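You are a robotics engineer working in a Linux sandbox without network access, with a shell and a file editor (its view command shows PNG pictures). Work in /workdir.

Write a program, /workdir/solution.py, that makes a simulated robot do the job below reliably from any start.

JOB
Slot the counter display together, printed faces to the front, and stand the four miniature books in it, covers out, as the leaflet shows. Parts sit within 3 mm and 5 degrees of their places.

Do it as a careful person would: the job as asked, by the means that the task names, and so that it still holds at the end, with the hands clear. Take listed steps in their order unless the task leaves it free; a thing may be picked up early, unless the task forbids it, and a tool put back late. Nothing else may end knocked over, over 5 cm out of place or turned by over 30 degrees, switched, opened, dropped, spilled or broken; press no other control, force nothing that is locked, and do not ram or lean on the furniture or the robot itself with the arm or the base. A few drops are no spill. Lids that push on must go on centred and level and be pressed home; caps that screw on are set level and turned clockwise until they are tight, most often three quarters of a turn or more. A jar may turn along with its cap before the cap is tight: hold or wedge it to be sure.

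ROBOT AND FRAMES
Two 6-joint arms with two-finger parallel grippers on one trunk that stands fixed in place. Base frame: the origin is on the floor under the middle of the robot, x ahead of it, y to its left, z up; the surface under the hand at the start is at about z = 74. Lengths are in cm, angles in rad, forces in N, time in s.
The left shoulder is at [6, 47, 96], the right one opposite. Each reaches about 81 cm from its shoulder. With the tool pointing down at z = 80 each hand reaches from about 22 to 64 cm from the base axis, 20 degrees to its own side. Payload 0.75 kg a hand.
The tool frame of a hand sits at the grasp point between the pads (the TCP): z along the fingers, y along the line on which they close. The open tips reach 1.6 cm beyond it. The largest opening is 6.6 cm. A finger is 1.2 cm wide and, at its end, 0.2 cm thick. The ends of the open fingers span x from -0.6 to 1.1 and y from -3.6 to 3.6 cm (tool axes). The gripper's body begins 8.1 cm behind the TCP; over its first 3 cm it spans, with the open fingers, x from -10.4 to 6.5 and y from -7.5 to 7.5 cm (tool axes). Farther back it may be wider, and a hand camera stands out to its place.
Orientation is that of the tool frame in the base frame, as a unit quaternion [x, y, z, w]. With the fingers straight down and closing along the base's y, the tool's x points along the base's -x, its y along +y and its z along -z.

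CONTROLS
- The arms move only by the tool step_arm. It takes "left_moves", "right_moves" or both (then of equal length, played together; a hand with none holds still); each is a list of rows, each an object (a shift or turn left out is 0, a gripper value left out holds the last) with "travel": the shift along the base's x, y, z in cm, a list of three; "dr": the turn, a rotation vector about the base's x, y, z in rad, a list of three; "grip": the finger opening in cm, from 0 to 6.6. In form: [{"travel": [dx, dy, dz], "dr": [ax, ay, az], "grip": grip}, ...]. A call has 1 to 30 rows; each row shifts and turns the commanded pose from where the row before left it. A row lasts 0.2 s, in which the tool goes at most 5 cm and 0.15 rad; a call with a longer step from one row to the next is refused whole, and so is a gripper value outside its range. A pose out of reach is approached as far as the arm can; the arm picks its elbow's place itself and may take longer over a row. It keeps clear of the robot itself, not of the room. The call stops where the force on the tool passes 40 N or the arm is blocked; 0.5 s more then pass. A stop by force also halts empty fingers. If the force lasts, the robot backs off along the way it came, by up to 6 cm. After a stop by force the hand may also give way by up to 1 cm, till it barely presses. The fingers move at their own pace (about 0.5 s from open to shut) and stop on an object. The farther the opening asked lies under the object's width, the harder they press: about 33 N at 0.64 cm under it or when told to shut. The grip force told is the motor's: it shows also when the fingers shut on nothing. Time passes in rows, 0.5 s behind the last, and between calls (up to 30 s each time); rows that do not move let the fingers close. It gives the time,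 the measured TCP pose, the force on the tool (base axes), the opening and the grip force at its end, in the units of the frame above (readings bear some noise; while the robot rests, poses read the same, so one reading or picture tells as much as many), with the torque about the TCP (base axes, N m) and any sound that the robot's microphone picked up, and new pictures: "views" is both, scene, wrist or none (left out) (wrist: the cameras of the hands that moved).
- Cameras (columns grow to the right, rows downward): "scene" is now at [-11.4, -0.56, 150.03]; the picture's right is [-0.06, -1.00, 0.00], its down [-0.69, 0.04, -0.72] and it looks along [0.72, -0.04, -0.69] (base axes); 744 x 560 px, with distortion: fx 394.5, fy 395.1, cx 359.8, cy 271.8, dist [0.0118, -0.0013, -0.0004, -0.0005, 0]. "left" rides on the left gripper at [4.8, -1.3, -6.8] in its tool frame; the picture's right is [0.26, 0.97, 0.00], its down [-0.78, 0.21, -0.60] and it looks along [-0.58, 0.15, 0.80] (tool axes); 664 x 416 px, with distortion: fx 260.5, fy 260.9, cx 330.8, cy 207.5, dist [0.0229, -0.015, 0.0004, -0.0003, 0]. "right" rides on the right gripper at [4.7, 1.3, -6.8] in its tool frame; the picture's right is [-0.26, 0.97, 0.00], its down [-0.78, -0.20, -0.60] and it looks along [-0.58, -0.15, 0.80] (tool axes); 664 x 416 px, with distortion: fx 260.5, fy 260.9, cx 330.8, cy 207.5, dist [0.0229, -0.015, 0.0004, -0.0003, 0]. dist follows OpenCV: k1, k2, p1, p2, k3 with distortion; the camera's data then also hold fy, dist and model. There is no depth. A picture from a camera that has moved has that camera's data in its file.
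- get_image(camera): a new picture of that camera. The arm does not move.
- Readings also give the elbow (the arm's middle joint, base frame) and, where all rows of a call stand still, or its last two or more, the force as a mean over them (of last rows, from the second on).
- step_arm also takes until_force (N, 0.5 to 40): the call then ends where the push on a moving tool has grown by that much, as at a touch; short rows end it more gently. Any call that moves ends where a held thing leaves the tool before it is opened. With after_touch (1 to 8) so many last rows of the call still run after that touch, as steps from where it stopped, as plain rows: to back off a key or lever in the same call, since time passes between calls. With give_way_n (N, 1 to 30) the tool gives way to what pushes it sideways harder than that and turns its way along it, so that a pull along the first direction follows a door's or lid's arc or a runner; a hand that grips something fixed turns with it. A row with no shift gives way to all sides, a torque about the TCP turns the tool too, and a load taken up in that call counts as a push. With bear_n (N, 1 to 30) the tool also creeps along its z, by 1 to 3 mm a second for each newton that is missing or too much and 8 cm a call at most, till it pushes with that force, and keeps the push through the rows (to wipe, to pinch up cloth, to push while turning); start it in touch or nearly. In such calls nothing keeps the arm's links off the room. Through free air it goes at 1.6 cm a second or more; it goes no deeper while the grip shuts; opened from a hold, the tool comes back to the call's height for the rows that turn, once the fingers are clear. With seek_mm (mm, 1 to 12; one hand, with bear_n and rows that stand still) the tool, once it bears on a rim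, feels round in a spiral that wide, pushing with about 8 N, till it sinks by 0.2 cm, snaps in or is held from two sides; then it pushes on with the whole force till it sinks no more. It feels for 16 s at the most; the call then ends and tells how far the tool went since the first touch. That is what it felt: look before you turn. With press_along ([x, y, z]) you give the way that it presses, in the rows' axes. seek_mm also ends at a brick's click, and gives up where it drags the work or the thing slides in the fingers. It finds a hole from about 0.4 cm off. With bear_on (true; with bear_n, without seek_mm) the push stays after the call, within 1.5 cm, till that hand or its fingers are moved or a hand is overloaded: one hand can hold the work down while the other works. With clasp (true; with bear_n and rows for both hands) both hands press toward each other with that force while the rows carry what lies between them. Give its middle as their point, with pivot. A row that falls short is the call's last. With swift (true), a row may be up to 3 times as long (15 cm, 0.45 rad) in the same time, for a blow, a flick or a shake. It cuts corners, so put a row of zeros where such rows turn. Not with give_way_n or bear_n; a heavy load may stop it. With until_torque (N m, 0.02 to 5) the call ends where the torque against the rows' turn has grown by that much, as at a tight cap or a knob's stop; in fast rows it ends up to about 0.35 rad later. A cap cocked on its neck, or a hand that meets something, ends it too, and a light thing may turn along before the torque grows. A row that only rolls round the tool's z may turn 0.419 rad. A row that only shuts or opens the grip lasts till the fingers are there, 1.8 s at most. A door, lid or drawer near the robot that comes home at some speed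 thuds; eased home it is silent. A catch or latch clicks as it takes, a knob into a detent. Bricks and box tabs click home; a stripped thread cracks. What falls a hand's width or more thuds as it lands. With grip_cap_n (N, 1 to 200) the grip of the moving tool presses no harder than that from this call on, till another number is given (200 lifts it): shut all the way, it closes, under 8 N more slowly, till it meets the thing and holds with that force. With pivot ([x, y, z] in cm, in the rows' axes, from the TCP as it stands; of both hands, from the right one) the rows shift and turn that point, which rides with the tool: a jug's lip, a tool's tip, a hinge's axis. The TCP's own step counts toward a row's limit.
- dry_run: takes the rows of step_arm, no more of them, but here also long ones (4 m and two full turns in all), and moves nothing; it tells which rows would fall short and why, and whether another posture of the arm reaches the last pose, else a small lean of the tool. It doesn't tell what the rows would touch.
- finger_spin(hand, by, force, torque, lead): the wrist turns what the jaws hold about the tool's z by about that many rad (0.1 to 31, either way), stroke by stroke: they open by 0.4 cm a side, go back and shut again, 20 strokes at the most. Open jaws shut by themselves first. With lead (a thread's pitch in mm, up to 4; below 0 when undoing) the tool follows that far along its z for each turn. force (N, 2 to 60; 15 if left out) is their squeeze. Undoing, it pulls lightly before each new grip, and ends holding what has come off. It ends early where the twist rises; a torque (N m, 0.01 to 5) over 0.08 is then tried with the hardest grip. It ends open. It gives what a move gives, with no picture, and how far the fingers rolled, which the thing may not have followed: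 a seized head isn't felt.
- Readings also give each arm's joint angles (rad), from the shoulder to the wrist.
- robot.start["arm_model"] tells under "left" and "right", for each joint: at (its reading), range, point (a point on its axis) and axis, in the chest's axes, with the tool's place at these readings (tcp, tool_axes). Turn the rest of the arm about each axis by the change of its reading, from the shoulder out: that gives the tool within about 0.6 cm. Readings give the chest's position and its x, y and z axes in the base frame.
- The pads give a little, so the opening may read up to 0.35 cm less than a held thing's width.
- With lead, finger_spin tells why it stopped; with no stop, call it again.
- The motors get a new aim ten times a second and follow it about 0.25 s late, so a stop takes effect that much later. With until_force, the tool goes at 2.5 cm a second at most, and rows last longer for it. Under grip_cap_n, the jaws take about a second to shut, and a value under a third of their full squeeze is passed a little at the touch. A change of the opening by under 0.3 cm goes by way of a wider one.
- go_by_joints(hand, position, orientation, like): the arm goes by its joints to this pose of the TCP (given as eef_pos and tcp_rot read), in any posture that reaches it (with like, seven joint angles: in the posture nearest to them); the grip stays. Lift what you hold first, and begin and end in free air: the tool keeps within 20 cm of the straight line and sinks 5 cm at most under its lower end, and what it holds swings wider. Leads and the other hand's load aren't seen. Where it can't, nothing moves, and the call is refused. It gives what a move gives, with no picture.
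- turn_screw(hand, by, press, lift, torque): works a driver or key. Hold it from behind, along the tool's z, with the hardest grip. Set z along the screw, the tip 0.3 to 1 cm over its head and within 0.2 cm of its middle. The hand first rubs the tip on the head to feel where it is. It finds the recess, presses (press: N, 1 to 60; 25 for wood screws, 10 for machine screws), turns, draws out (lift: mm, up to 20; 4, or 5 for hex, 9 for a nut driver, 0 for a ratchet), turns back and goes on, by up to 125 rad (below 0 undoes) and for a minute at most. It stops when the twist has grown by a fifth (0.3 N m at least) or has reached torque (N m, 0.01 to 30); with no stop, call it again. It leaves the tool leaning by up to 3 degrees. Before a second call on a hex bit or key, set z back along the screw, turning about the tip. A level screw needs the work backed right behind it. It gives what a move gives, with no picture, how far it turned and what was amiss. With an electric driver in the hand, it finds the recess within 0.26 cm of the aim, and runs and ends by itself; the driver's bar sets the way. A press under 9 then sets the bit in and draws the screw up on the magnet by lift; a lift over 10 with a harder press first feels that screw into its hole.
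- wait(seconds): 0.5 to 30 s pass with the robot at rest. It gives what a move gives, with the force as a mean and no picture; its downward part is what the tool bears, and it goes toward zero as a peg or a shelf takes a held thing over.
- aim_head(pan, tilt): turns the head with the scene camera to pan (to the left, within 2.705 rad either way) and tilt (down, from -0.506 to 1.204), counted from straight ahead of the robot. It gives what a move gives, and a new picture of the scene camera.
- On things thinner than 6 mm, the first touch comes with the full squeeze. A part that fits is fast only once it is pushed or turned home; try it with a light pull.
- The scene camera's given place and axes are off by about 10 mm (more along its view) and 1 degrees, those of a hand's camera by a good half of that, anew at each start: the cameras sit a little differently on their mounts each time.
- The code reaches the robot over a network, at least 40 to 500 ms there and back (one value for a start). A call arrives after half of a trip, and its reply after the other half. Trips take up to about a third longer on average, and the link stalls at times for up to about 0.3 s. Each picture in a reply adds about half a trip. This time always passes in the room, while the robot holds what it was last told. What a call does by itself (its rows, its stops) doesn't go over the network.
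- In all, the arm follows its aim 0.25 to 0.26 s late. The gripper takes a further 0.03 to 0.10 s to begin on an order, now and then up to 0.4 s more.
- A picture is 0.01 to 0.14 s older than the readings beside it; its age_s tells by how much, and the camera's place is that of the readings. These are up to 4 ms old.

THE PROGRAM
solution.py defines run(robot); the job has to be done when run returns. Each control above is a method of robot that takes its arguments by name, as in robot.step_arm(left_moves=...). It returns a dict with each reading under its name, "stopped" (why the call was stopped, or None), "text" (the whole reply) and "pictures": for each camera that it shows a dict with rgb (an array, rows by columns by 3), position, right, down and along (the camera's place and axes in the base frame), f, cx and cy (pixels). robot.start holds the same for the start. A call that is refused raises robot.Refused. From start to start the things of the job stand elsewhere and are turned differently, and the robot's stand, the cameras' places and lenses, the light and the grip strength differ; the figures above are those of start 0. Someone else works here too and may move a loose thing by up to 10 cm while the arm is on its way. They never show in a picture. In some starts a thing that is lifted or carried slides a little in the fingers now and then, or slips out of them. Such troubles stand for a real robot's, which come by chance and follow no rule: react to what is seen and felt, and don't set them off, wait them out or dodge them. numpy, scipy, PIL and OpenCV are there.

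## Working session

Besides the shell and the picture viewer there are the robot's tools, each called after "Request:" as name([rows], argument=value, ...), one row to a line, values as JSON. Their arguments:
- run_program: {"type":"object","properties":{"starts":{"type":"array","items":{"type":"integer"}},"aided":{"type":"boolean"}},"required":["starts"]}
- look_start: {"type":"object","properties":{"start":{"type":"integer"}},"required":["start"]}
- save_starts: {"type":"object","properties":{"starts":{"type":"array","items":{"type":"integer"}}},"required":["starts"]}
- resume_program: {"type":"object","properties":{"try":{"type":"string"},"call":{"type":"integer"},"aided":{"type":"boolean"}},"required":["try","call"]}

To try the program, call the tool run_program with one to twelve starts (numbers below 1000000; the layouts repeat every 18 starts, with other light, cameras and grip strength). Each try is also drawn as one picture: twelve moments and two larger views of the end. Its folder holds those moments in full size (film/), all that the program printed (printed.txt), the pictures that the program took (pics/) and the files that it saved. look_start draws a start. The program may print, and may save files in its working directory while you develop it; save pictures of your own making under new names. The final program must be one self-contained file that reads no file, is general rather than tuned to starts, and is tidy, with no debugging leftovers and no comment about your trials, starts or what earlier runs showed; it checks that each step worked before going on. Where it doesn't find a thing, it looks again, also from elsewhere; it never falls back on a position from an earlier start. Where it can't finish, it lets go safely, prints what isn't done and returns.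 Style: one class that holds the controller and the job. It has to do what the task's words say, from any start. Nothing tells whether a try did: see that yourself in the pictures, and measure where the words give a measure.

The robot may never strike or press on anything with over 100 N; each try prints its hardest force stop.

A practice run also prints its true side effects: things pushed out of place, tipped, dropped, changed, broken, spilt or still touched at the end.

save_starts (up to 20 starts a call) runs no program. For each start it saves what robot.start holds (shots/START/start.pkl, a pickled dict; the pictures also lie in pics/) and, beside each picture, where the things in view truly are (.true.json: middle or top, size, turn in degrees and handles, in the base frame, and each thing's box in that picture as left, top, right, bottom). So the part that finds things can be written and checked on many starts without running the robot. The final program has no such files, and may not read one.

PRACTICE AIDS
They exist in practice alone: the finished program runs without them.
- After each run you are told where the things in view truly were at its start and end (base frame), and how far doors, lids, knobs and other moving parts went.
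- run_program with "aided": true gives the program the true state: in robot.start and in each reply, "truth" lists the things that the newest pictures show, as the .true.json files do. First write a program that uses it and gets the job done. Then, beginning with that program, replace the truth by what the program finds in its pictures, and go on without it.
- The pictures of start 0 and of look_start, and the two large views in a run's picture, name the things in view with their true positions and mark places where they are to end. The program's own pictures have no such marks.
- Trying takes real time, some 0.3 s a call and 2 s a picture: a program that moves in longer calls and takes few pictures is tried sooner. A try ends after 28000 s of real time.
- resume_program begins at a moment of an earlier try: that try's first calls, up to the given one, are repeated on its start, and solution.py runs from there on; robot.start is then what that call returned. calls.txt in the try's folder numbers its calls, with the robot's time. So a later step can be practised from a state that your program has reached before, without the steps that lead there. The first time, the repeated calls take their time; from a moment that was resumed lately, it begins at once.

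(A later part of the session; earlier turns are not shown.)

```bash
cd /workdir; cat src/a_geom.py src/b_vision.py
```

```text
"""Slots the counter display together and stands the four books in it.

Lengths are in cm.  A pose is a 4 x 4 matrix.  A part's own axes have x to the
right, y to the back and z up, with the origin under the middle of its foot.
"""
from collections import Counter
from contextlib import suppress
from itertools import product
from types import SimpleNamespace as Record

import cv2
import numpy as np
from scipy.sparse.csgraph import dijkstra
from scipy.spatial.transform import Rotation

TABLE_Z = 74.0
BOARD = 0.8
SPACING = 0.15
DEG = np.pi / 180
HANDS = ("left", "right")
BOOKS = ("red", "green", "yellow", "blue")


# ---------------------------------------------------------------- poses

def shift(x=0.0, y=0.0, z=0.0):
    return twist([x, y, z, 0, 0, 0])


def turn(x=0.0, y=0.0, z=0.0):
    """The pose of a rotation vector that is given in degrees."""
    return twist([0, 0, 0, x * DEG, y * DEG, z * DEG])


def twist(six):
    pose = np.eye(4)
    pose[:3, :3] = cv2.Rodrigues(np.array(six[3:], float))[0]
    pose[:3, 3] = six[:3]
    return pose


def rotvec(matrix):
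    return Rotation.from_matrix(matrix[:3, :3]).as_rotvec()


def untwist(pose):
    return np.concatenate([pose[:3, 3], rotvec(pose)])


def inverse(pose):
    back = np.eye(4)
    back[:3, :3] = pose[:3, :3].T
    back[:3, 3] = -pose[:3, 3] @ pose[:3, :3]
    return back


def carry(pose, points):
    return np.asarray(points, float) @ pose[:3, :3].T + pose[:3, 3]


def yaw_of(pose):
    return np.arctan2(pose[1, 0], pose[0, 0]) / DEG


def wrap(degrees):
    return (degrees + 180) % 360 - 180


def spread(x, y, z, about_x, about_y, about_z):
    """Standard deviations of a pose, given in cm and degrees."""
    return np.array([x, y, z, about_x * DEG, about_y * DEG, about_z * DEG])


# ---------------------------------------------------------------- shapes

# Log brightness (facing up), redness and blueness, relative to the table.
PAINTS = {
    "table": (0.0, 0.0, 0.0), "room": (-0.6, 0.0, 0.0),
    "plinth": (-0.57, 0.16, 0.31), "bevel": (-0.75, 0.16, 0.31), "slot": (-1.3, 0.15, 0.3),
    "violet": (-0.2, 0.25, 0.25), "pink": (0.05, 0.37, 0.17), "teal": (-0.33, -0.54, 0.28),
    "gold": (-0.17, 0.22, -0.95), "wood": (-0.78, 0.25, -0.35), "rim": (0.05, 0.12, 0.08),
    "step": (0.2, 0.04, 0.1), "clip": (0.05, 0.03, -0.02), "pages": (0.13, 0.07, -0.16),
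    "plain": (0.25, 0.04, -0.03), "dot": (0.1, 0.05, -0.05), "spot": (-0.25, 0.15, 0.3),
    "red": (-0.82, 0.92, -0.65), "green": (-0.5, -0.38, -0.15),
    "yellow": (-0.25, 0.18, -1.1), "blue": (-0.55, -0.29, 0.55),
}
SHADE = 0.55
LIGHT = 0.35


def tone(paint, up):
    """The colour to expect of a face whose normal has this upward part."""
    return np.array(PAINTS[paint]) - [SHADE * (1 - max(up, -0.3)), 0, 0]


def prism(outline, front, back, paints):
    """An anticlockwise outline in x and z, drawn out from y = front to back.

    paints are those of the front and of the back, and a function that gives
    the paint of the wall between two points of the outline."""
    outline = [tuple(point) for point in outline]
    sides = list(zip(outline, outline[1:] + outline[:1]))
    faces, edges = [], []
    cuts = sorted({x for x, _ in outline})
    for a, b in zip(cuts, cuts[1:]):
        spans = [np.interp([a, b], *zip(*sorted(side))) for side in sides
                 if min(side)[0] <= a and max(side)[0] >= b]
        low, high = sorted(spans, key=sum)
        strip = [(a, low[0]), (b, low[1]), (b, high[1]), (a, high[0])]
        faces.append(([(x, front, z) for x, z in strip], paints[0]))
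        faces.append(([(x, back, z) for x, z in strip[::-1]], paints[1]))
    for p, q in sides:
        wall = [(p[0], front, p[1]), (p[0], back, p[1]), (q[0], back, q[1]), (q[0], front, q[1])]
        faces.append((wall, paints[2](p, q)))
        edges += [(wall[0], wall[3]), (wall[1], wall[2]), (wall[0], wall[1])]
    return faces, edges


def block(xs, ys, zs, paint, front=None, left=None):
    outline = [(xs[0], zs[0]), (xs[1], zs[0]), (xs[1], zs[1]), (xs[0], zs[1])]
    walls = lambda p, q: left if left and p[0] == q[0] == xs[0] else paint
    return prism(outline, *ys, (front or paint, front or paint, walls))


def card(outline, paint, back=None):
    return prism(outline, -0.15, 0.15, (paint, back or paint, lambda p, q: "rim"))


def solid(pieces, boxes=None, dots=(), dot_paints=None, marks=None, title=None):
    """Faces for casting rays, points along the edges for fitting, boxes to keep clear of.

    marks are spots, their normal and two paints: they show the first paint,
    and the spots that lie opposite show the second.  title are lettered spots on the same face."""
    quads = np.array([quad for faces, _ in pieces for quad, _ in faces], float)
    normals = np.cross(quads[:, 2] - quads[:, 0], quads[:, 3] - quads[:, 1])
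    areas = np.linalg.norm(normals, axis=1) / 2
    points, ways, order, line = [], [], [], []
    for number, (a, b) in enumerate(np.array([e for _, edges in pieces for e in edges], float)):
        length = np.linalg.norm(b - a)
        count = int(max(1, length // SPACING))
        points.append(a + np.outer((np.arange(count) + 0.5) / count, b - a))
        ways.append(np.tile((b - a) / length, (count, 1)))
        order.append(np.arange(count) - count // 2)
        line.append(np.full(count, number))
    printed = sum(map(len, points))
    angles = np.arange(16) * np.pi / 8
    for x, z in dots:
        points.append(np.c_[x + 0.55 * np.cos(angles), np.full(16, -0.151), z + 0.55 * np.sin(angles)])
        ways.append(np.c_[-np.sin(angles), np.zeros(16), np.cos(angles)])
        order.append(np.arange(16))
        line.append(np.full(16, len(line)))
    points, order = np.vstack(points), np.concatenate(order)
    printed = np.arange(len(points)) >= printed
    low, high = quads.min((0, 1)), quads.max((0, 1))
    return Record(
        quads=quads, normals=normals / (2 * areas[:, None]), areas=areas,
        paints=np.array([PAINTS[paint] for faces, _ in pieces for _, paint in faces]),
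        points=points, ways=np.vstack(ways), order=order, line=np.concatenate(line),
        printed=printed, dot_paints=dot_paints, marks=marks, title=title, low=low, high=high,
        boxes=np.array(boxes or [(low, high)], float), rim=points[(order % 8 == 0) & ~printed])


def cross_panel(height, slot, paint, rows, dot):
    outline = [(-9, 0)]
    for x in (-7.5, 7.5):
        outline += [(x - 0.33, 0), (x - 0.18, 0.15), (x - 0.18, slot),
                    (x + 0.18, slot), (x + 0.18, 0.15), (x + 0.33, 0)]
    outline += [(9, 0), (9, height - 0.4), (8.6, height), (-8.6, height), (-9, height - 0.4)]
    dots = [(x, height - 1.6 - 3 * row) for x in np.linspace(-6.5, 6.5, 7) for row in range(rows)]
    return solid([card(outline, paint, "plain")], dots=dots, dot_paints=(dot, paint))


def make_shapes():
    groove = [(-10, 0), (10, 0), (10, 2)]
    for x in (7.5, -7.5):
        groove += [(x + 0.33, 2), (x + 0.18, 1.85), (x + 0.18, 0.6),
                   (x - 0.18, 0.6), (x - 0.18, 1.85), (x - 0.33, 2)]
    groove.append((-10, 2))
    walls = lambda p, q: ("plinth" if {p[1], q[1]} <= {0, 2} else "bevel" if 2 in (p[1], q[1]) else "slot")
    side = [(-5.8, 0), (5.8, 0), (6, 0.2), (6, 15.2), (5.8, 15.4), (4.15, 15.4), (3.98, 15.23),
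            (3.98, 9.9), (3.62, 9.9), (3.62, 15.23), (3.45, 15.4), (-0.45, 9.35), (-0.62, 9.18),
            (-0.62, 5.95), (-0.98, 5.95), (-0.98, 9.18), (-1.15, 9.35), (-4.2, 5.0), (-4.37, 4.83),
            (-4.37, 3.2), (-4.73, 3.2), (-4.73, 4.83), (-4.9, 5.0), (-6, 5.0), (-6, 0.2)]
    sign = [(-7.5, 2), (7.5, 2), (7.5, 6.8), (7.15, 7.65), (6.3, 8), (-6.3, 8), (-7.15, 7.65), (-7.5, 6.8)]

    def rails(x, y, long, gap, top, across=True):
        spans = [(-gap / 2 - 0.4, -gap / 2), (gap / 2, gap / 2 + 0.4)]
        if across:
            return [block((x - long, x + long), (y + a, y + b), (BOARD, top), "wood") for a, b in spans]
        return [block((x + a, x + b), (y - long, y + long), (BOARD, top), "wood") for a, b in spans]

    shapes = {
        "plinth": solid([prism(groove, -6.06, 6.06, ("plinth", "plinth", walls)),
                         block((-10, 10), (-7.3, -6.06), (0, 2), "plinth"),
                         block((-10, 10), (6.06, 7.3), (0, 2), "plinth"),
                         block((-6, 6), (-7.32, -7.3), (0.45, 1.55), "gold")],
                        marks=(corners(np.linspace(-5, 5, 11), [-7.33], [0.85, 1.15]), (0, -1, 0), "gold", "plinth")),
        "step": solid([block((-7.2, 7.2), (-2, 2), (0, 6), "step")]),
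        "back": cross_panel(17, 8.5, "pink", 5, "spot"),
        "middle": cross_panel(8.8, 4.55, "teal", 3, "dot"),
        "lip": cross_panel(3.6, 1.8, "pink", 1, "dot"),
        "header": solid([card(sign, "gold", "plain"),
                         block((-3.5, 3.5), (-0.45, -0.18), (0, 2.8), "clip"),
                         (block((-3.5, 3.5), (0.18, 0.45), (0, 2.8), "clip")[0], [])]),
        "side holder": solid([block((-10, 10), (-13.5, 13.5), (0, BOARD), "wood")]
                             + rails(-3.5, 6, 5, 0.38, 2.2, False) + rails(3.5, 6, 5, 0.38, 2.2, False),
                             [((-10, -13.5, 0), (10, 13.5, BOARD)), ((-4.2, 1, 0), (4.2, 11, 2.2))]),
        "cross holder": solid([block((-10, 10), (-15, 15), (0, BOARD), "wood")]
                              + rails(0, -13, 6, 0.38, 2) + rails(0, 0.5, 2.5, 1.0, 2)
                              + rails(0, 6.8, 6, 0.38, 2) + rails(0, 12.2, 6, 0.38, 2),
                              [((-10, -15, 0), (10, 15, BOARD)), ((-6, -13.7, 0), (6, -12.3, 2)), ((-6, -0.5, 0), (6, 13, 2))]),
    }
    stairs = [((x, -0.15, 0), (6, 0.15, z)) for x, z in
              ((-6, 5), (-4.2, 6.4), (-3.2, 7.9), (-2.2, 9.4), (-0.45, 10.9), (0.5, 12.4), (1.5, 13.9), (2.5, 15.4))]
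    shapes["left side"] = shapes["right side"] = solid([card(side, "violet")], stairs)
    for book in BOOKS:
        spine = corners([-2.81], [-0.5, 0, 0.5], np.linspace(1, 7.2, 8))
        shapes[book] = solid([block((-2.8, 2.8), (-1.1, 1.1), (0, 8.2), "pages", book, book)],
                             marks=(spine, (-1, 0, 0), book, "pages"),
                             title=corners([-2.81], np.linspace(-0.5, 0.5, 5), np.linspace(4.6, 7.4, 15)))
    return shapes


def finger_points(gap, sign):
    """The corners of a finger's blade and of its root, in the tool's axes."""
    blade = [(0.78, 0, 1.73), (-0.2, 0, 1.73), (0.78, 0.22, 1.73), (-0.2, 0.22, 1.73),
             (1.64, 0.43, -2.5), (1.64, 2.03, -2.5), (-1.73, 0.43, -2.5), (-1.73, 2.03, -2.5)]
    root = [(x, y, z) for x, z in ((1.7, -2.5), (2.75, -3.5), (2.95, -4.6), (2.7, -6.2), (2.0, -8.1),
                                   (-1.73, -2.5), (-2.64, -5), (-2.64, -8.1))
            for y in (0.43 - 0.1 * (z + 2.5), 2.2 - 0.25 * max(z + 2.5, -3))]
    return [(np.array(part) + [0, gap / 2, 0]) * [1, sign, 1] for part in (blade, root)]


def finger_shape(gap):
    """The three edges of each finger that its own camera sees in outline."""
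    lines = [((0.78, 0, 1.735), (-0.197, 0, 1.735), 0.25, 0.75, 5),
             ((-0.197, 0, 1.735), (-2.638, 0.68, -5), 0.06, 0.8, 20),
             ((0.781, 0.216, 1.735), (1.642, 2.035, -2.5), 0.06, 0.8, 20)]
    points, ways, inner = [], [], []
    for sign in (1, -1):
        for a, b, first, last, count in lines:
            along = np.linspace(first, last, count)[:, None]
            spots = (np.add(a, along * np.subtract(b, a)) + [0, gap / 2, 0]) * [1, sign, 1]
            points.append(spots)
            ways.append(np.tile(np.subtract(b, a) * [1, sign, 1], (count, 1)))
            inner.append(np.c_[np.full(count, 0.2), np.full(count, sign * (gap / 2 + 0.4)), spots[:, 2] - 0.6])
    line = np.concatenate([np.full(len(spots), number) for number, spots in enumerate(points)])
    return np.vstack(points), np.vstack(ways), np.vstack(inner), line


def corners(xs, ys, zs):
    return np.array([(x, y, z) for x in xs for y in ys for z in zs], float)


HAND_BOXES = np.array([[(-2.4, -7.5, -11.2), (2.4, 7.5, -8.1)],
                       [(-3, -3.5, -22), (3, 3.5, -11)],
                       [(-10.6, -2.3, -15.5), (-3, 2.3, -9.8)],
                       [(2.4, -2.5, -9.0), (6.5, 2.5, -6.5)]])


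# ---------------------------------------------------------------- pictures

def colours_of(logs):
    """Brightness, redness and blueness, from the logarithms of red, green and blue."""
    return cv2.transform(logs, np.array([[1 / 3, 1 / 3, 1 / 3], [1, -1, 0], [-0.5, -0.5, 1]], np.float32))


def develop(picture, white):
    """A picture with its lens data, and its colours in the terms of PAINTS.  Burnt-out highlights are taken for white."""
    rgb = picture["rgb"].astype(np.float32)
    logs = np.log(rgb / np.float32(white) + 0.02)
    logs = np.where(rgb >= 253, logs.max(2, keepdims=True), logs)
    return Record(rgb=rgb, colours=colours_of(logs), size=np.array(rgb.shape[1::-1]),
                  focal=np.array([picture["f"], picture.get("fy", picture["f"])]),
                  centre=np.array([picture["cx"], picture["cy"]]),
                  dist=np.array(picture.get("dist", np.zeros(5)), float), maps={})


def table_white(picture):
    """The red, green and blue of the table's top in a picture."""
    view = develop(picture, 255)
    pixels = project(view, carry(inverse(camera_pose(picture)), corners(range(34, 68), range(-55, 56), [TABLE_Z])))
    spots = lookup(cv2.blur(view.rgb, (5, 5)), pixels[within(view, pixels, 5), None])
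    logs, sound = np.log(spots[:, 0] + 1), spots.max((1, 2)) < 251
    if sound.sum() < 100:
        raise RuntimeError("the table is not to be seen")
    colours = colours_of(logs[:, None])[:, 0]
    grey = bright = sound & (colours[:, 0] >= np.percentile(colours[sound, 0], 55))
    for reach in (0.2, 0.1, 0.05):
        apart = np.hypot(*(colours[:, 1:] - np.median(colours[grey, 1:], 0)).T)
        grey = bright & (apart <= max(reach, np.percentile(apart[bright], 10)))
    return np.exp(np.percentile(colours[grey | ~sound, 0], 50) + np.median(logs[grey] - colours[grey, :1], 0))


def camera_pose(picture):
    pose = np.eye(4)
    axes = np.array([picture["right"], picture["down"], picture["along"]], float).T
    pose[:3, :3] = Rotation.from_matrix(axes).as_matrix()
    pose[:3, 3] = picture["position"]
    return pose


def project(view, points):
    """The pixels of points that are given in the camera's axes."""
    flat = points[..., :2] / np.maximum(points[..., 2:], 0.05)
    x, y = flat[..., 0], flat[..., 1]
    square = np.minimum(x * x + y * y, 3.0)
    k1, k2, p1, p2 = view.dist[:4]
    bent = flat * (1 + square * (k1 + k2 * square))[..., None]
    bent[..., 0] += 2 * p1 * np.clip(x * y, -2, 2) + p2 * (square + 2 * np.minimum(x * x, 3))
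    bent[..., 1] += 2 * p2 * np.clip(x * y, -2, 2) + p1 * (square + 2 * np.minimum(y * y, 3))
    return bent * view.focal + view.centre


def within(view, pixels, margin):
    return np.all((pixels > margin) & (pixels < view.size - 1 - margin), axis=-1)


def lookup(image, pixels):
    pixels = pixels.astype(np.float32)
    return cv2.remap(image, pixels[..., 0], pixels[..., 1], cv2.INTER_LINEAR, borderMode=cv2.BORDER_REPLICATE)


def hull_mask(view, hulls):
    """Where convex things, given by their corners in the camera's axes, show."""
    mask = np.zeros(view.size[::-1], np.uint8)
    steps = np.linspace(0, 1, 9)[:, None, None, None]
    for hull in hulls:
        if hull[:, 2].min() < 1:
            hull = (hull[:, None] * steps + hull[None] * (1 - steps)).reshape(-1, 3)
        hull = hull[hull[:, 2] > 0.4]
        if len(hull) > 2:
            outline = cv2.convexHull(np.round(project(view, hull)).astype(np.int32))
            cv2.fillConvexPoly(mask, outline, 1)
    return mask


def table_front(view, camera):
    """The x of the table's near edge, where the picture first becomes as light and grey as the table's top."""
    xs, ys = np.arange(18, 44, 0.25), np.arange(-45, 46, 1.5)
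    pixels = project(view, carry(inverse(camera), corners(xs, ys, [TABLE_Z]))).reshape(len(xs), len(ys), 2)
    colours = lookup(view.colours, pixels)
    top = np.mean((colours[..., 0] > -0.25) & (np.linalg.norm(colours[..., 1:], axis=2) < 0.08), axis=1)
    if top.max() < 0.25:
        raise RuntimeError("the table is not to be seen")
    return xs[np.argmax(top > 0.5 * top.max())]


def cast(bodies, camera, rays, front=0.0):
    """The depth and the expected colour of what rays (x, y, 1) meet first.

    bodies are pairs of a shape and its pose in the camera's axes.  The table begins at x = front."""
    up = camera[2, :3]
    slope = rays @ up
    depth = np.where(slope < -1e-3, (TABLE_Z - camera[2, 3]) / np.minimum(slope, -1e-3), 1e4)
    spot = camera[:2, 3] + depth[:, None] * (rays @ camera[:2, :3].T)
    on_table = (spot[:, 0] > front) & (spot[:, 0] < 90) & (np.abs(spot[:, 1]) < 70)
    colour = np.where(on_table[:, None], PAINTS["table"], PAINTS["room"])
    for shape, pose in bodies:
        quads, normals = carry(pose, shape.quads), shape.normals @ pose[:3, :3].T
        offsets = np.einsum("fi,fi->f", quads[:, 0], normals)
        facing = np.flatnonzero((offsets < 0) & (quads[..., 2].max(1) > 0))
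        chosen = np.arange(len(rays))
        if len(facing) and quads[..., 2].min() > 0.1:
            flat = (quads[..., :2] / quads[..., 2:]).reshape(-1, 2)
            chosen = np.flatnonzero(np.all((rays[:, :2] >= flat.min(0)) & (rays[:, :2] <= flat.max(0)), 1))
        if not len(facing) or not len(chosen):
            continue
        quads = quads[facing]
        walls = np.cross(np.roll(quads, -1, 1), quads).transpose(1, 2, 0)
        ray, face = np.nonzero((rays[chosen] @ walls).min(0) >= 0)
        ray, face = chosen[ray], facing[face]
        far = offsets[face] / np.minimum(np.einsum("ni,ni->n", rays[ray], normals[face]), -1e-9)
        order = np.argsort(-far)
        order = order[far[order] < depth[ray[order]]]
        ray, face = ray[order], face[order]
        depth[ray] = far[order]
        colour[ray] = shape.paints[face]
        colour[ray, 0] -= SHADE * (1 - np.maximum(normals[face] @ up, -0.3))
    return depth, colour


def image_normals(view, points, ways):
    """The normals of edges in the picture, and their pixels for each cm."""
    run = (ways[:, :2] - points[:, :2] / points[:, 2:] * ways[:, 2:]) / points[:, 2:] * view.focal[0]
    pace = np.linalg.norm(run, axis=1) + 1e-6
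    return np.c_[run[:, 1], -run[:, 0]] / pace[:, None], pace


def visible_edges(view, camera, bodies, wanted, pitch):
    """Points on the edges of the wanted bodies that the camera should see.

    They lie about pitch pixels apart and come with the colours that are to be
    expected before and behind the edge."""
    found = []
    for number, name in enumerate(wanted):
        shape, pose = bodies[name]
        points = carry(pose, shape.points)
        normal, pace = image_normals(view, points, shape.ways @ pose[:3, :3].T)
        stride = 2 ** np.clip(np.round(np.log2(pitch / (pace * SPACING))), 0, np.where(shape.printed, 2, 6))
        legible = points @ pose[:3, 1] / (points ** 2).sum(1) * view.focal[0] > 2.5 * view.aside
        keep = ((shape.order % stride == 0) & (legible | ~shape.printed) & (points[:, 2] > 2)
                & within(view, project(view, points), 3))
        found.append([column[keep] for column in (np.full(len(keep), name), shape.line + 1000 * number,
                                                  points, normal, shape.printed)])
    name, line, points, normal, printed = columns = [np.concatenate(column) for column in zip(*found)]
    if len(name):
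        keep = lookup(view.hidden, project(view, points)[:, None])[:, 0] == 0
        keep &= cast(bodies.values(), camera, points / points[:, 2:])[0] > points[:, 2] - 0.03
        name, line, points, normal, printed = (column[keep] for column in columns)
    rays, beside = points / points[:, 2:], np.c_[normal, np.zeros(len(name))] * view.aside / view.focal[0]
    before, behind = np.split(cast(bodies.values(), camera, np.vstack([rays - beside, rays + beside]), view.front)[1], 2)
    for owner in np.unique(name[printed]):
        dots = printed & (name == owner)
        behind[dots], before[dots] = (tone(paint, 0) for paint in bodies[owner][0].dot_paints)
    keep = np.linalg.norm((behind - before) * [LIGHT, 1, 1], axis=1) > 0.08
    return Record(name=name[keep], line=line[keep], points=points[keep], normal=normal[keep],
                  before=before[keep], behind=behind[keep])


def edge_scores(view, edges, pixels):
    """How well the picture shows each expected edge at pixels along its normal."""
    weights = np.array([LIGHT, 1, 1], np.float32)
    along_edge = edges.normal[:, None, ::-1] * [1.0, -1.0]
    line = sum(lookup(view.colours, pixels + step * along_edge) for step in (-1, 0, 1)) / 3 * weights
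    line = cv2.blur(line, (3, 1))
    before, behind = line[:, :-8], line[:, 8:]
    want_before, want_behind = ((side * weights).astype(np.float32)[:, None] for side in (edges.before, edges.behind))
    want, rise = want_behind - want_before, behind - before
    size = np.linalg.norm(want, axis=2)
    along = np.maximum((rise * want).sum(2) / size, 0)
    agree = along / (np.linalg.norm(rise, axis=2) + 0.01)
    off = np.array([before - want_before, behind - want_behind])
    off[..., 0] -= np.clip(off[..., 0].mean(0), -1.3 * LIGHT, 0)
    misfit = (off ** 2).sum((0, 3)) / (0.1 + 0.25 * size) ** 2
    score = np.tanh(along / (0.05 + 0.3 * size)) * agree ** 2 / (1 + (misfit / 3) ** 2)
    return score * (lookup(view.hidden, pixels[:, 4:-4]) == 0)


def finger_edges(view, tool, hand):
    """Points on the outline of the camera's own fingers, with outward normals."""
    points, ways, inner, line = finger_shape(view.gap)
    points = carry(tool, points)
    normal, _ = image_normals(view, points, ways @ tool[:3, :3].T)
    outward = project(view, points) - project(view, carry(tool, inner))
    normal *= np.sign((outward * normal).sum(1))[:, None]
    return Record(name=np.full(len(points), hand), line=line, points=points, normal=normal)


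def finger_scores(view, edges, pixels):
    """How well a black finger ends at pixels along each normal."""
    line = cv2.blur(lookup(view.colours, pixels), (3, 1))
    before, behind = line[:, :-8], line[:, 8:]
    black = (before[..., 0] < -0.9) & (np.linalg.norm(before[..., 1:], axis=2) < 0.3)
    return black * np.tanh(np.maximum(behind[..., 0] - np.maximum(before[..., 0], -1.7), 0) / 0.6)


def edge_peaks(view, pixels, steps, score):
    """The places where the colour changes most steeply, with their scores."""
    raw = cv2.blur(lookup(view.rgb, pixels), (3, 1))
    steep = np.linalg.norm(raw[:, 5:-3] - raw[:, 3:-5], axis=2)
    left, middle, right = steep[:, :-2], steep[:, 1:-1], steep[:, 2:]
    fine = 0.5 * (left - right) / np.minimum(left - 2 * middle + right, -1e-3)
    places = steps[1:-1] + (steps[1] - steps[0]) * np.clip(fine, -0.5, 0.5)
    worth = score[:, 1:-1] * (middle > left) * (middle >= right) * middle / (middle + 2)
    best = np.argsort(-worth, axis=1)[:, :4]
    return np.take_along_axis(places, best, 1), np.take_along_axis(worth, best, 1)


def edge_pull(view, camera, points, normal):
    """Pixels along the normal for each cm that points move along the base's axes."""
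    sideways = normal * view.focal / points[:, 2:]
    inward = -(sideways * points[:, :2]).sum(1) / points[:, 2]
    return np.c_[sideways, inward] @ camera[:3, :3].T
```

```bash
cd /workdir; cat src/c_fit.py src/d_arm.py src/e_search.py
```

```text
# ---------------------------------------------------------------- fitting

def frame(pose, parent=None, shape=None):
    return Record(pose=pose, parent=parent, shape=shape)


def lineage(frames, name):
    return [] if name is None else [name] + lineage(frames, frames[name].parent)


def placed(frames, name):
    """The pose of a frame in the base's axes."""
    return np.eye(4) if name is None else placed(frames, frames[name].parent) @ frames[name].pose


def attach(frames, name, parent):
    frames[name].pose = inverse(placed(frames, parent)) @ placed(frames, name)
    frames[name].parent = parent


def bodies_before(frames, camera, but=()):
    """The shapes of the things, with their poses in a camera's axes."""
    return {name: (part.shape, inverse(camera) @ placed(frames, name)) for name, part in frames.items() if part.shape and name not in but}


def slopes_of(frames, view, edges, free):
    """Pixels that each edge point moves along its normal with the free frames."""
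    camera = placed(frames, view.camera)
    pull, spots = edge_pull(view, camera, edges.points, edges.normal), carry(camera, edges.points)
    names, owner = np.unique(edges.name, return_inverse=True)
    slopes = [np.zeros((len(pull), 0))]
    for name in free:
        pose = placed(frames, name)
        moved = np.array([name in lineage(frames, other) for other in names], float)[owner]
        moved -= name in lineage(frames, view.camera)
        slopes += [part @ pose[:3, :3] * moved[:, None] for part in (pull, np.cross(spots - pose[:3, 3], pull))]
    return np.hstack(slopes)


def measure(frames, view, wanted, free, doubt, pitch):
    """Looks for the edges of the wanted things in one picture.

    doubt is a square root of the covariance of the free frames.  Where a hand
    is what is wanted, it is the outline of the camera's own fingers."""
    camera = placed(frames, view.camera)
    if wanted[0] in HANDS:
        edges, scores = finger_edges(view, inverse(frames[view.camera].pose), wanted[0]), finger_scores
    else:
        edges, scores = visible_edges(view, camera, bodies_before(frames, camera), wanted, pitch), edge_scores
    if not len(edges.name):
        return None
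    slopes = slopes_of(frames, view, edges, free)
    reach = np.clip(2.5 * np.percentile(np.linalg.norm(slopes @ doubt, axis=1), 90) + 3, 4, 80)
    steps = np.arange(-np.ceil(3 * reach / view.aside) - 4, np.ceil(3 * reach / view.aside) + 5) * view.aside / 3
    pixels = project(view, edges.points)[:, None] + steps[:, None] * edges.normal[:, None]
    score = scores(view, edges, pixels) * within(view, pixels[:, 4:-4], 1)
    places, worth = edge_peaks(view, pixels, steps[4:-4], score)
    _, line, count = np.unique(edges.line, return_inverse=True, return_counts=True)
    return Record(name=edges.name, slopes=slopes, steps=steps[4:-4], score=score, places=places,
                  worth=worth, weight=1 / np.sqrt(1 + count[line] / 4))


def rough_step(sights, step, offset, doubt, random):
    """Adds to a step, within doubt, what puts most edge points on edges, by ever narrower sampling."""
    rows = [np.abs(sight.slopes @ doubt).max(1) > 0.1 for sight in sights]
    parts = [(sight.slopes[chosen], sight.score[chosen].astype(np.float32), sight.weight[chosen], sight.steps)
             for sight, chosen in zip(sights, rows) if chosen.any()]
    if not parts:
        return step
    _, sizes, modes = np.linalg.svd(np.vstack([part[0] for part in parts]) @ doubt, full_matrices=False)
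    modes = modes[sizes / np.sqrt(sum(map(np.sum, rows))) > 0.25]
    if not len(modes):
        return step
    doubt = doubt @ modes.T

    def merit(draws, root):
        total = -0.5 * ((draws + offset @ modes.T) ** 2).sum(1)
        for slopes, score, weight, steps in parts:
            stride = steps[1] - steps[0]
            blur = np.clip(0.3 * np.median(np.linalg.norm(slopes @ doubt @ root, axis=1)), 0.7, 5) / stride
            wide = cv2.GaussianBlur(cv2.dilate(score, np.ones((1, 2 * int(blur) + 1))), (6 * int(blur) + 3, 1), blur)
            columns = ((slopes @ doubt @ draws.T + (slopes @ step - steps[0])[:, None]) / stride).astype(np.float32)
            lines = np.repeat(np.arange(len(score), dtype=np.float32)[:, None], len(draws), 1)
            total += weight @ cv2.remap(wide, columns, lines, cv2.INTER_LINEAR)
        return total

    ends = [np.zeros(len(modes))]
    for width in (1.4, 0.9, 0.4):
        mean, root = ends[0], np.eye(len(modes)) * width
        for _ in range(3 + len(modes)):
            draws = mean + random.standard_normal((40 + 50 * len(modes), len(modes))) @ root.T
            draws[0] = mean
            best = draws[np.argsort(-merit(draws, root))[:6 + 3 * len(modes)]]
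            mean = best[:len(best) // 2].mean(0)
            root = np.linalg.cholesky(0.8 * np.cov(best.T).reshape(len(modes), -1) + 0.2 * root @ root.T)
        ends.append(mean)
    return step + doubt @ ends[np.argmax(merit(np.array(ends), 0 * root))]


def fine_step(sights, offset, sigma, widths):
    """The least-squares step onto the nearest edges, and its covariance."""
    slopes, places, worth, weight = (np.concatenate([getattr(sight, key) for sight in sights])
                                     for key in ("slopes", "places", "worth", "weight"))
    slopes = slopes * sigma
    step = np.zeros(len(sigma))
    for width in widths:
        share = worth * np.exp(-0.5 * ((places - (slopes @ step)[:, None]) / width) ** 2)
        share /= share.sum(1, keepdims=True) + 0.08
        trust = (share * worth).sum(1) * weight ** 2 / (0.6 * width) ** 2
        aim = (share * places).sum(1) / (share.sum(1) + 1e-9)
        normal = slopes.T @ (slopes * trust[:, None]) + np.eye(len(sigma))
        step = np.linalg.solve(normal, slopes.T @ (trust * aim) - offset)
    return step * sigma, np.linalg.inv(normal) * np.outer(sigma, sigma)


def fit(frames, views, wanted, free, rough=(1.0, 0.4), pitch=7):
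    """Moves the free frames till the wanted things lie on their edges in the pictures.

    free gives each frame's standard deviations about its own axes.  The result
    tells for each thing how many edge points should show, and what share does,
    in all pictures together and in the best one."""
    sigma = np.concatenate([np.maximum(free[name], 1e-6) for name in free])
    first = {name: frames[name].pose for name in free}
    moved, covariance = np.zeros(len(sigma)), np.diag(sigma ** 2)
    random = np.random.default_rng(0)
    stages = list(rough) + [(2.0, 1.6, 1.3, 1.1), (1.2, 1.0, 0.8, 0.8), (0.8, 0.7, 0.7)]
    for stage in stages:
        doubt = np.diag(sigma) * (stage if np.isscalar(stage) else 0)
        sights = [measure(frames, view, wanted, free, doubt, pitch * (1.5 if np.isscalar(stage) else 1)) for view in views]
        sights = [sight for sight in sights if sight]
        if not sights:
            nothing = dict.fromkeys(wanted, 0)
            return Record(count=nothing, share=nothing, best=nothing, sigma=free)
        if np.isscalar(stage):
            step = np.zeros(len(sigma))
            for own in np.arange(len(sigma)).reshape(-1, 6):
                step = rough_step(sights, step, (moved / sigma)[own] * stage, doubt[:, own], random)
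        else:
            step, covariance = fine_step(sights, moved / sigma, sigma, stage)
        moved += step
        for name, six in zip(free, moved.reshape(-1, 6)):
            frames[name].pose = first[name] @ twist(six)
    result = Record(count={}, share={}, best={}, sigma=dict(zip(free, np.sqrt(np.diag(covariance)).reshape(-1, 6))))
    worths = [(sight.worth * (np.abs(sight.places - (sight.slopes @ step)[:, None]) < 1.3)).max(1) for sight in sights]
    for name in wanted:
        counts = np.array([np.sum(sight.name == name) for sight in sights])
        hits = np.array([np.minimum(worth[sight.name == name] / 0.4, 1).sum() for sight, worth in zip(sights, worths)])
        result.count[name], result.share[name] = counts.sum(), hits.sum() / max(counts.sum(), 1)
        result.best[name] = np.max(hits / np.maximum(counts, 25))
    return result


# ---------------------------------------------------------------- arms

MOTORS = [0, 1, 3, 4, 5, 6]


def forward(arm, angles):
    """The tool's poses, and the poses of the six links, for rows of joint angles."""
    angles = np.atleast_2d(angles)
    pose, links = np.eye(4), []
    for axis, point, angle in zip(arm.axes, arm.points, angles.T):
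        step = np.tile(np.eye(4), (len(angle), 1, 1))
        step[:, :3, :3] = Rotation.from_rotvec(np.outer(angle, axis)).as_matrix()
        step[:, :3, 3] = point - step[:, :3, :3] @ point
        pose = pose @ step
        links.append(pose)
    return pose @ arm.tool, links


def make_arm(model, chest):
    """The arm's geometry with all joints at zero."""
    axes = np.array(model["axis"], float)[MOTORS]
    tool = shift(*np.add(model["tcp"], chest))
    tool[:3, :3] = Rotation.from_matrix(np.transpose(model["tool_axes"])).as_matrix()
    arm = Record(axes=axes / np.linalg.norm(axes, axis=1, keepdims=True), tool=tool,
                 points=np.array(model["point"], float)[MOTORS] + chest)
    tools, links = forward(arm, -np.array(model["at"])[MOTORS])
    return Record(tool=tools[0], limits=np.array(model["range"])[MOTORS],
                  axes=np.array([link[0, :3, :3] @ axis for link, axis in zip(links, arm.axes)]),
                  points=np.array([carry(link[0], point) for link, point in zip(links, arm.points)]))


def backward(arm, poses):
    """Joint angles for poses of the tool, and how far (cm) they are from any limit."""
    poses = np.reshape(poses, (-1, 4, 4))
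    shoulder, elbow, wrist = arm.points[[1, 2, 4]]
    ahead = np.append((wrist - shoulder)[:2], 0) / np.hypot(*(wrist - shoulder)[:2])
    left = np.cross([0, 0, 1], ahead)
    upper, fore = (complex(part @ ahead, part[2]) for part in (elbow - shoulder, wrist - elbow))
    to = poses[:, :3] @ np.append(carry(inverse(arm.tool), wrist), 1) - shoulder
    far = np.linalg.norm(to, axis=1)
    bend = -np.arccos(np.clip((far ** 2 - abs(upper) ** 2 - abs(fore) ** 2) / (2 * abs(upper * fore)), -1, 1))
    rise = np.arcsin(to[:, 2] / far) - np.angle(abs(upper) + abs(fore) * np.exp(1j * bend))
    angles = np.zeros((len(poses), 6))
    angles[:, 0] = np.arctan2(to @ left, to @ ahead) * np.sign(arm.axes[0, 2])
    angles[:, 1] = (np.angle(upper) - rise) * np.sign(arm.axes[1] @ left)
    angles[:, 2] = (np.angle(fore / upper) - bend) * np.sign(arm.axes[2] @ left)
    basis = np.c_[np.cross(arm.axes[4], arm.axes[3]), arm.axes[4], arm.axes[3]]
    rest = basis.T @ forward(arm, angles)[1][2][:, :3, :3].transpose(0, 2, 1) @ poses[:, :3, :3] @ arm.tool[:3, :3].T @ basis
    angles[:, 3] = np.arctan2(rest[:, 1, 2], rest[:, 0, 2])
    angles[:, 4] = np.arccos(np.clip(rest[:, 2, 2], -1, 1))
    angles[:, 5] = np.arctan2(rest[:, 2, 1], -rest[:, 2, 0]) * np.sign(arm.axes[5] @ arm.axes[3])
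    low = np.maximum(arm.limits[:, 0], [-9, -9, -9, -1.9, 0.2, -9])
    high = np.minimum(arm.limits[:, 1], [9, 9, 9, 1.9, 9, 9])
    room = 25 * np.minimum(angles - low, high - angles).min(1)
    return angles, np.minimum(room, abs(upper) + abs(fore) - far)


def jacobian(arm, angles):
    """How the tool shifts and turns, in the base's axes, with each joint."""
    tools, links = forward(arm, angles)
    axes = np.array([link[0, :3, :3] @ axis for link, axis in zip(links, arm.axes)])
    points = np.array([carry(link[0], point) for link, point in zip(links, arm.points)])
    return np.vstack([np.cross(axes, tools[0, :3, 3] - points).T, axes.T])


def friction(arm, angles):
    """For rows of angles, what each joint's aim needs against sag, and half the span in which friction holds it."""
    wrist = forward(arm, angles)[1][2][:, :2] @ np.append(arm.points[4], 1)
    lever = np.outer(np.linalg.norm(wrist - arm.points[1, :2], axis=1), [0, 1, 0, 0, 0, 0])
    return (([0, 0, -9, 0, 2, 0] - 0.41 * lever) / 1000,
            np.maximum([2.5, -2.5, 7, 3, 4, 2.5] + 0.36 * lever, 2.5) / 1000)


def difference(pose, other):
    """The shift and turn, in the base's axes, that take the other pose to this one."""
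    return np.concatenate([pose[:3, 3] - other[:3, 3], rotvec(pose[:3, :3] @ other[:3, :3].T)])


def displaced(poses, six):
    """Poses shifted, and turned about their own origins, in the base's axes."""
    poses = np.array(poses)
    poses[..., :3, :3] = twist(six)[:3, :3] @ poses[..., :3, :3]
    poses[..., :3, 3] += six[:3]
    return poses


def line(start, end, pace):
    """Poses along a straight line, its start left out, at most pace (cm) apart."""
    six = difference(end, start)
    count = int(max(np.linalg.norm(six[:3]), 25 * np.linalg.norm(six[3:])) / pace) + 1
    return np.array([displaced(start, six * (step + 1) / count) for step in range(count)])


def limb_boxes(arm, angles):
    """Boxes, as pose and two corners, around the upper arm and the forearm."""
    links = forward(arm, angles)[1]
    boxes = []
    for link, start, end, thick in ((1, 1, 2, 5.0), (2, 2, 4, 3.5)):
        along = arm.points[end] - arm.points[start]
        length = np.linalg.norm(along)
        pose = shift(*arm.points[start])
        pose[:3, :3] = np.c_[along / length, arm.axes[1], np.cross(along / length, arm.axes[1])]
        boxes.append((links[link][0] @ pose, np.array([-3, -4, -thick]), np.array([length + 2, 4, thick])))
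    return boxes


def box_corners(box):
    pose, low, high = box
    return carry(pose, corners(*zip(low, high)))


def box_distance(poses, points, box):
    """For each pose, how far points that ride on it stay outside a box; below zero inside."""
    pose, low, high = box
    local = (inverse(pose)[:3] @ poses).astype(np.float32)
    local[..., 3] -= (low + high) / 2
    spots = local.transpose(1, 0, 2).reshape(-1, 4) @ np.c_[points, np.ones(len(points))].T.astype(np.float32)
    beyond = np.abs(spots.reshape(3, len(poses), -1)) - ((high - low) / 2).astype(np.float32)[:, None, None]
    deepest = beyond.max(0).min(1)
    beyond = np.maximum(beyond, 0, out=beyond)
    return np.sqrt(np.einsum("ipn,ipn->pn", beyond, beyond).min(1)) + np.minimum(deepest, 0)


def box_skin(low, high, pitch):
    """Points all over the faces of a box."""
    points = corners(*(np.linspace(a, b, int((b - a) / pitch) + 2) for a, b in zip(low, high)))
    return points[np.any(np.isclose(points, low) | np.isclose(points, high), axis=1)]


# ---------------------------------------------------------------- searching

def likeness(colours, want):
    """From 0 to 1, how well colours go with an expected one."""
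    slack = 0.035 + 0.22 * np.hypot(want[1], want[2])
    return np.exp(-0.5 * (((colours - want) / [0.5, slack, slack]) ** 2).sum(-1))


def paint_map(view, paint, up):
    """For each pixel, what speaks for or against a face with this paint.  A book's glossy cover is paler where it faces up."""
    if (paint, up) not in view.maps:
        sheen = 0.2 * up * any(paint == PAINTS[book] for book in BOOKS)
        alike = likeness(view.colours, np.array(paint) * (1 - sheen) - [SHADE * (1 - up), 0, 0])
        bare = np.exp(-0.5 * (view.colours[..., 1:] ** 2).sum(2) / 0.035 ** 2)
        worth = 0.35 if paint == PAINTS["pages"] else 1.0
        score = worth * np.minimum(1.5 * alike, 1) - (1 - alike) * (0.2 + 0.8 * bare)
        view.maps[paint, up] = np.pad(np.where(view.hidden, 0, score), 1).astype(np.float32)
    return view.maps[paint, up]


def skin(pieces, count):
    """Points spread over shapes at their poses, with their normals and paints."""
    quads = np.vstack([carry(pose, shape.quads) for shape, pose in pieces])
    normals = np.vstack([shape.normals @ pose[:3, :3].T for shape, pose in pieces])
    paints = np.vstack([shape.paints for shape, _ in pieces])
    areas = np.concatenate([shape.areas for shape, _ in pieces])
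    face = np.searchsorted(np.cumsum(areas), (np.arange(count) + 0.5) / count * areas.sum())
    u, v = (np.outer([0.7549, 0.5698], np.arange(count)) % 1)[..., None]
    a, b, c, d = quads[face].transpose(1, 0, 2)
    return (a + u * (b - a)) * (1 - v) + (d + u * (c - d)) * v, normals[face], paints[face]


def colour_match(view, camera, surface, stance, spots, least):
    """How well a picture shows a surface's colours, in this stance, at each of the spots.  No pixel counts under least."""
    points, normals, paints = surface
    normals, back = normals @ stance[:3, :3].T, inverse(camera)
    kinds, kind = np.unique(np.c_[paints, normals[:, 2] > 0.6], axis=0, return_inverse=True)
    total = np.zeros(len(spots))
    for number, (*paint, up) in enumerate(kinds):
        chosen = (kind.ravel() == number) & (normals[:, 2] > -0.6)
        seen = (carry(back, spots)[:, None] + carry(stance, points[chosen]) @ camera[:3, :3]).astype(np.float32)
        weight = -np.einsum("spi,pi->sp", seen, normals[chosen] @ camera[:3, :3]) / np.linalg.norm(seen, axis=2)
        pixels = seen[..., :2] / np.maximum(seen[..., 2:], 0.1) * view.focal + view.centre + 1.5
        column, row = np.clip(pixels, 0, view.size + 1).astype(int).transpose(2, 0, 1)
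        total += (np.maximum(paint_map(view, tuple(paint), up)[row, column], least) * np.maximum(weight, 0)).sum(1)
    return 4 * total / len(points)


def search(frames, views, group, ways, xs, ys, height):
    """The best few places for a thing with all that stands in it, as matches and poses.

    Each of the ways to stand is tried all over the ranges of x and y, raised by
    what the function height gives for the ground there.  A picture in which
    other things hide a place has no say in it."""
    shape = frames[group[0]].shape
    pieces = [(frames[name].shape, inverse(placed(frames, group[0])) @ placed(frames, name)) for name in group]
    surface = skin(pieces, 240 * min(len(pieces), 2))
    pitch = min(1.2, np.sort(shape.high - shape.low)[1] / 8)

    def matches(spots, ways, least=-1.0):
        spots[:, 2] = height(spots)
        total = np.zeros((len(ways), len(spots)))
        for view in views:
            camera = placed(frames, view.camera)
            points = carry(inverse(camera), np.vstack([spots + [0, 0, rise] for rise in (2, shape.high[2])]))
            depth = cast(bodies_before(frames, camera, group).values(), camera, points / np.maximum(points[:, 2:], 0.1))[0]
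            clear = (depth > points[:, 2] - 5).reshape(2, -1).any(0)
            if clear.any():
                total[:, clear] += [colour_match(view, camera, surface, way, spots[clear], least) for way in ways]
        return total / len(views)

    spots = corners(np.arange(*xs, 3 * pitch), np.arange(*ys, 3 * pitch), [0])
    rough = matches(spots, ways[::max(1, len(ways) // 4)], -0.1 if group[0] in BOOKS else -1.0)
    spots = spots[np.argsort(-rough.max(0))[:16]]
    spots = (spots[:, None] + corners([-pitch, 0, pitch], [-pitch, 0, pitch], [0])).reshape(-1, 3)
    match = matches(spots, ways)
    best = []
    for stance, spot in zip(*np.unravel_index(np.argsort(-match, axis=None)[:400], match.shape)):
        pose = shift(*spots[spot]) @ ways[stance]
        box = carry(pose, corners(*zip(shape.low, shape.high)))
        if len(best) < 4 and all(np.linalg.norm(box[:, None] - other, axis=2).min(1).max() > 2 * pitch for *_, other in best):
            best.append((match[stance, spot], pose, box))
    return [entry[:2] for entry in best]


def stances(shape, yaws, tilts=((0, 0),)):
    """Poses of a shape, tilted about x and y and then turned, with its middle over the origin and its lowest corner on the ground."""
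    poses = np.array([turn(z=yaw) @ turn(y=about_y) @ turn(x=about_x) for about_x, about_y in tilts for yaw in yaws])
    poses[:, :2, 3] = -poses[:, :2, 2] * shape.high[2] / 2
    poses[:, 2, 3] = -(poses[:, 2, :3] @ corners(*zip(shape.low, shape.high)).T).min(1)
    return poses


def level(pose):
    return abs(pose[2, 2]) > np.cos(2 * DEG)


def half_turns(shape):
    """What turns a shape back to front, and what turns it upside down, in its own place."""
    return turn(z=180), shift(z=shape.high[2]) @ turn(x=180)


def glimpse(frames, view, pose, spots, normal):
    """The colours at spots on a face at this pose, and how well each of them shows."""
    camera = placed(frames, view.camera)
    pose = inverse(camera) @ pose
    points = carry(pose, spots)
    pixels = project(view, points)
    open_by = -(pose[:3, :3] @ normal) @ points.T / (points ** 2).sum(1) * view.focal[0]
    shown = (within(view, pixels, 3) & (points[:, 2] > 2) & (open_by > 1.2)
             & (lookup(view.hidden, pixels[:, None])[:, 0] == 0))
    if shown.any():
        points = points[shown]
        shown[shown] = cast(bodies_before(frames, camera).values(), camera, points / points[:, 2:])[0] > points[:, 2] - 0.1
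    return lookup(view.colours, pixels[:, None])[:, 0], shown * np.minimum(open_by / 3, 2)


def facing_vote(frames, view, name):
    """Above zero where a thing's marks show it as it is, below where it is back to front."""
    shape, pose = frames[name].shape, placed(frames, name)
    spots, normal, *paints = shape.marks
    leanings = []
    for way in (pose, pose @ half_turns(shape)[0]):
        colours, weights = glimpse(frames, view, way, spots, normal)
        first, second = (tone(paint, way[2, :3] @ normal) * [LIGHT, 1, 1] for paint in paints)
        share = (colours * [LIGHT, 1, 1] - second) @ (first - second) / np.sum((first - second) ** 2)
        leanings.append(np.mean(weights * np.clip(2.5 * (share - 0.3), -0.85, 0.85)))
    return leanings[0] - leanings[1]


def title_vote(frames, view, name):
    """Above zero where a thing shows lettering in its title's place, below where it does so upside down."""
    shape, pose = frames[name].shape, placed(frames, name)
    if shape.title is None:
        return 0.0
    halves = [glimpse(frames, view, way, shape.title, shape.marks[1]) for way in (pose, pose @ half_turns(shape)[1])]
    weights = np.minimum(halves[0][1], halves[1][1])
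    weights = np.minimum(weights[1:], weights[:-1]) * (np.diff(shape.title[:, 1]) == 0)
    upper, lower = (np.mean(weights * np.abs(np.diff(colours[:, 0]))) for colours, _ in halves)
    return weights.mean() * (upper - lower) / (upper + lower + 0.03)
```

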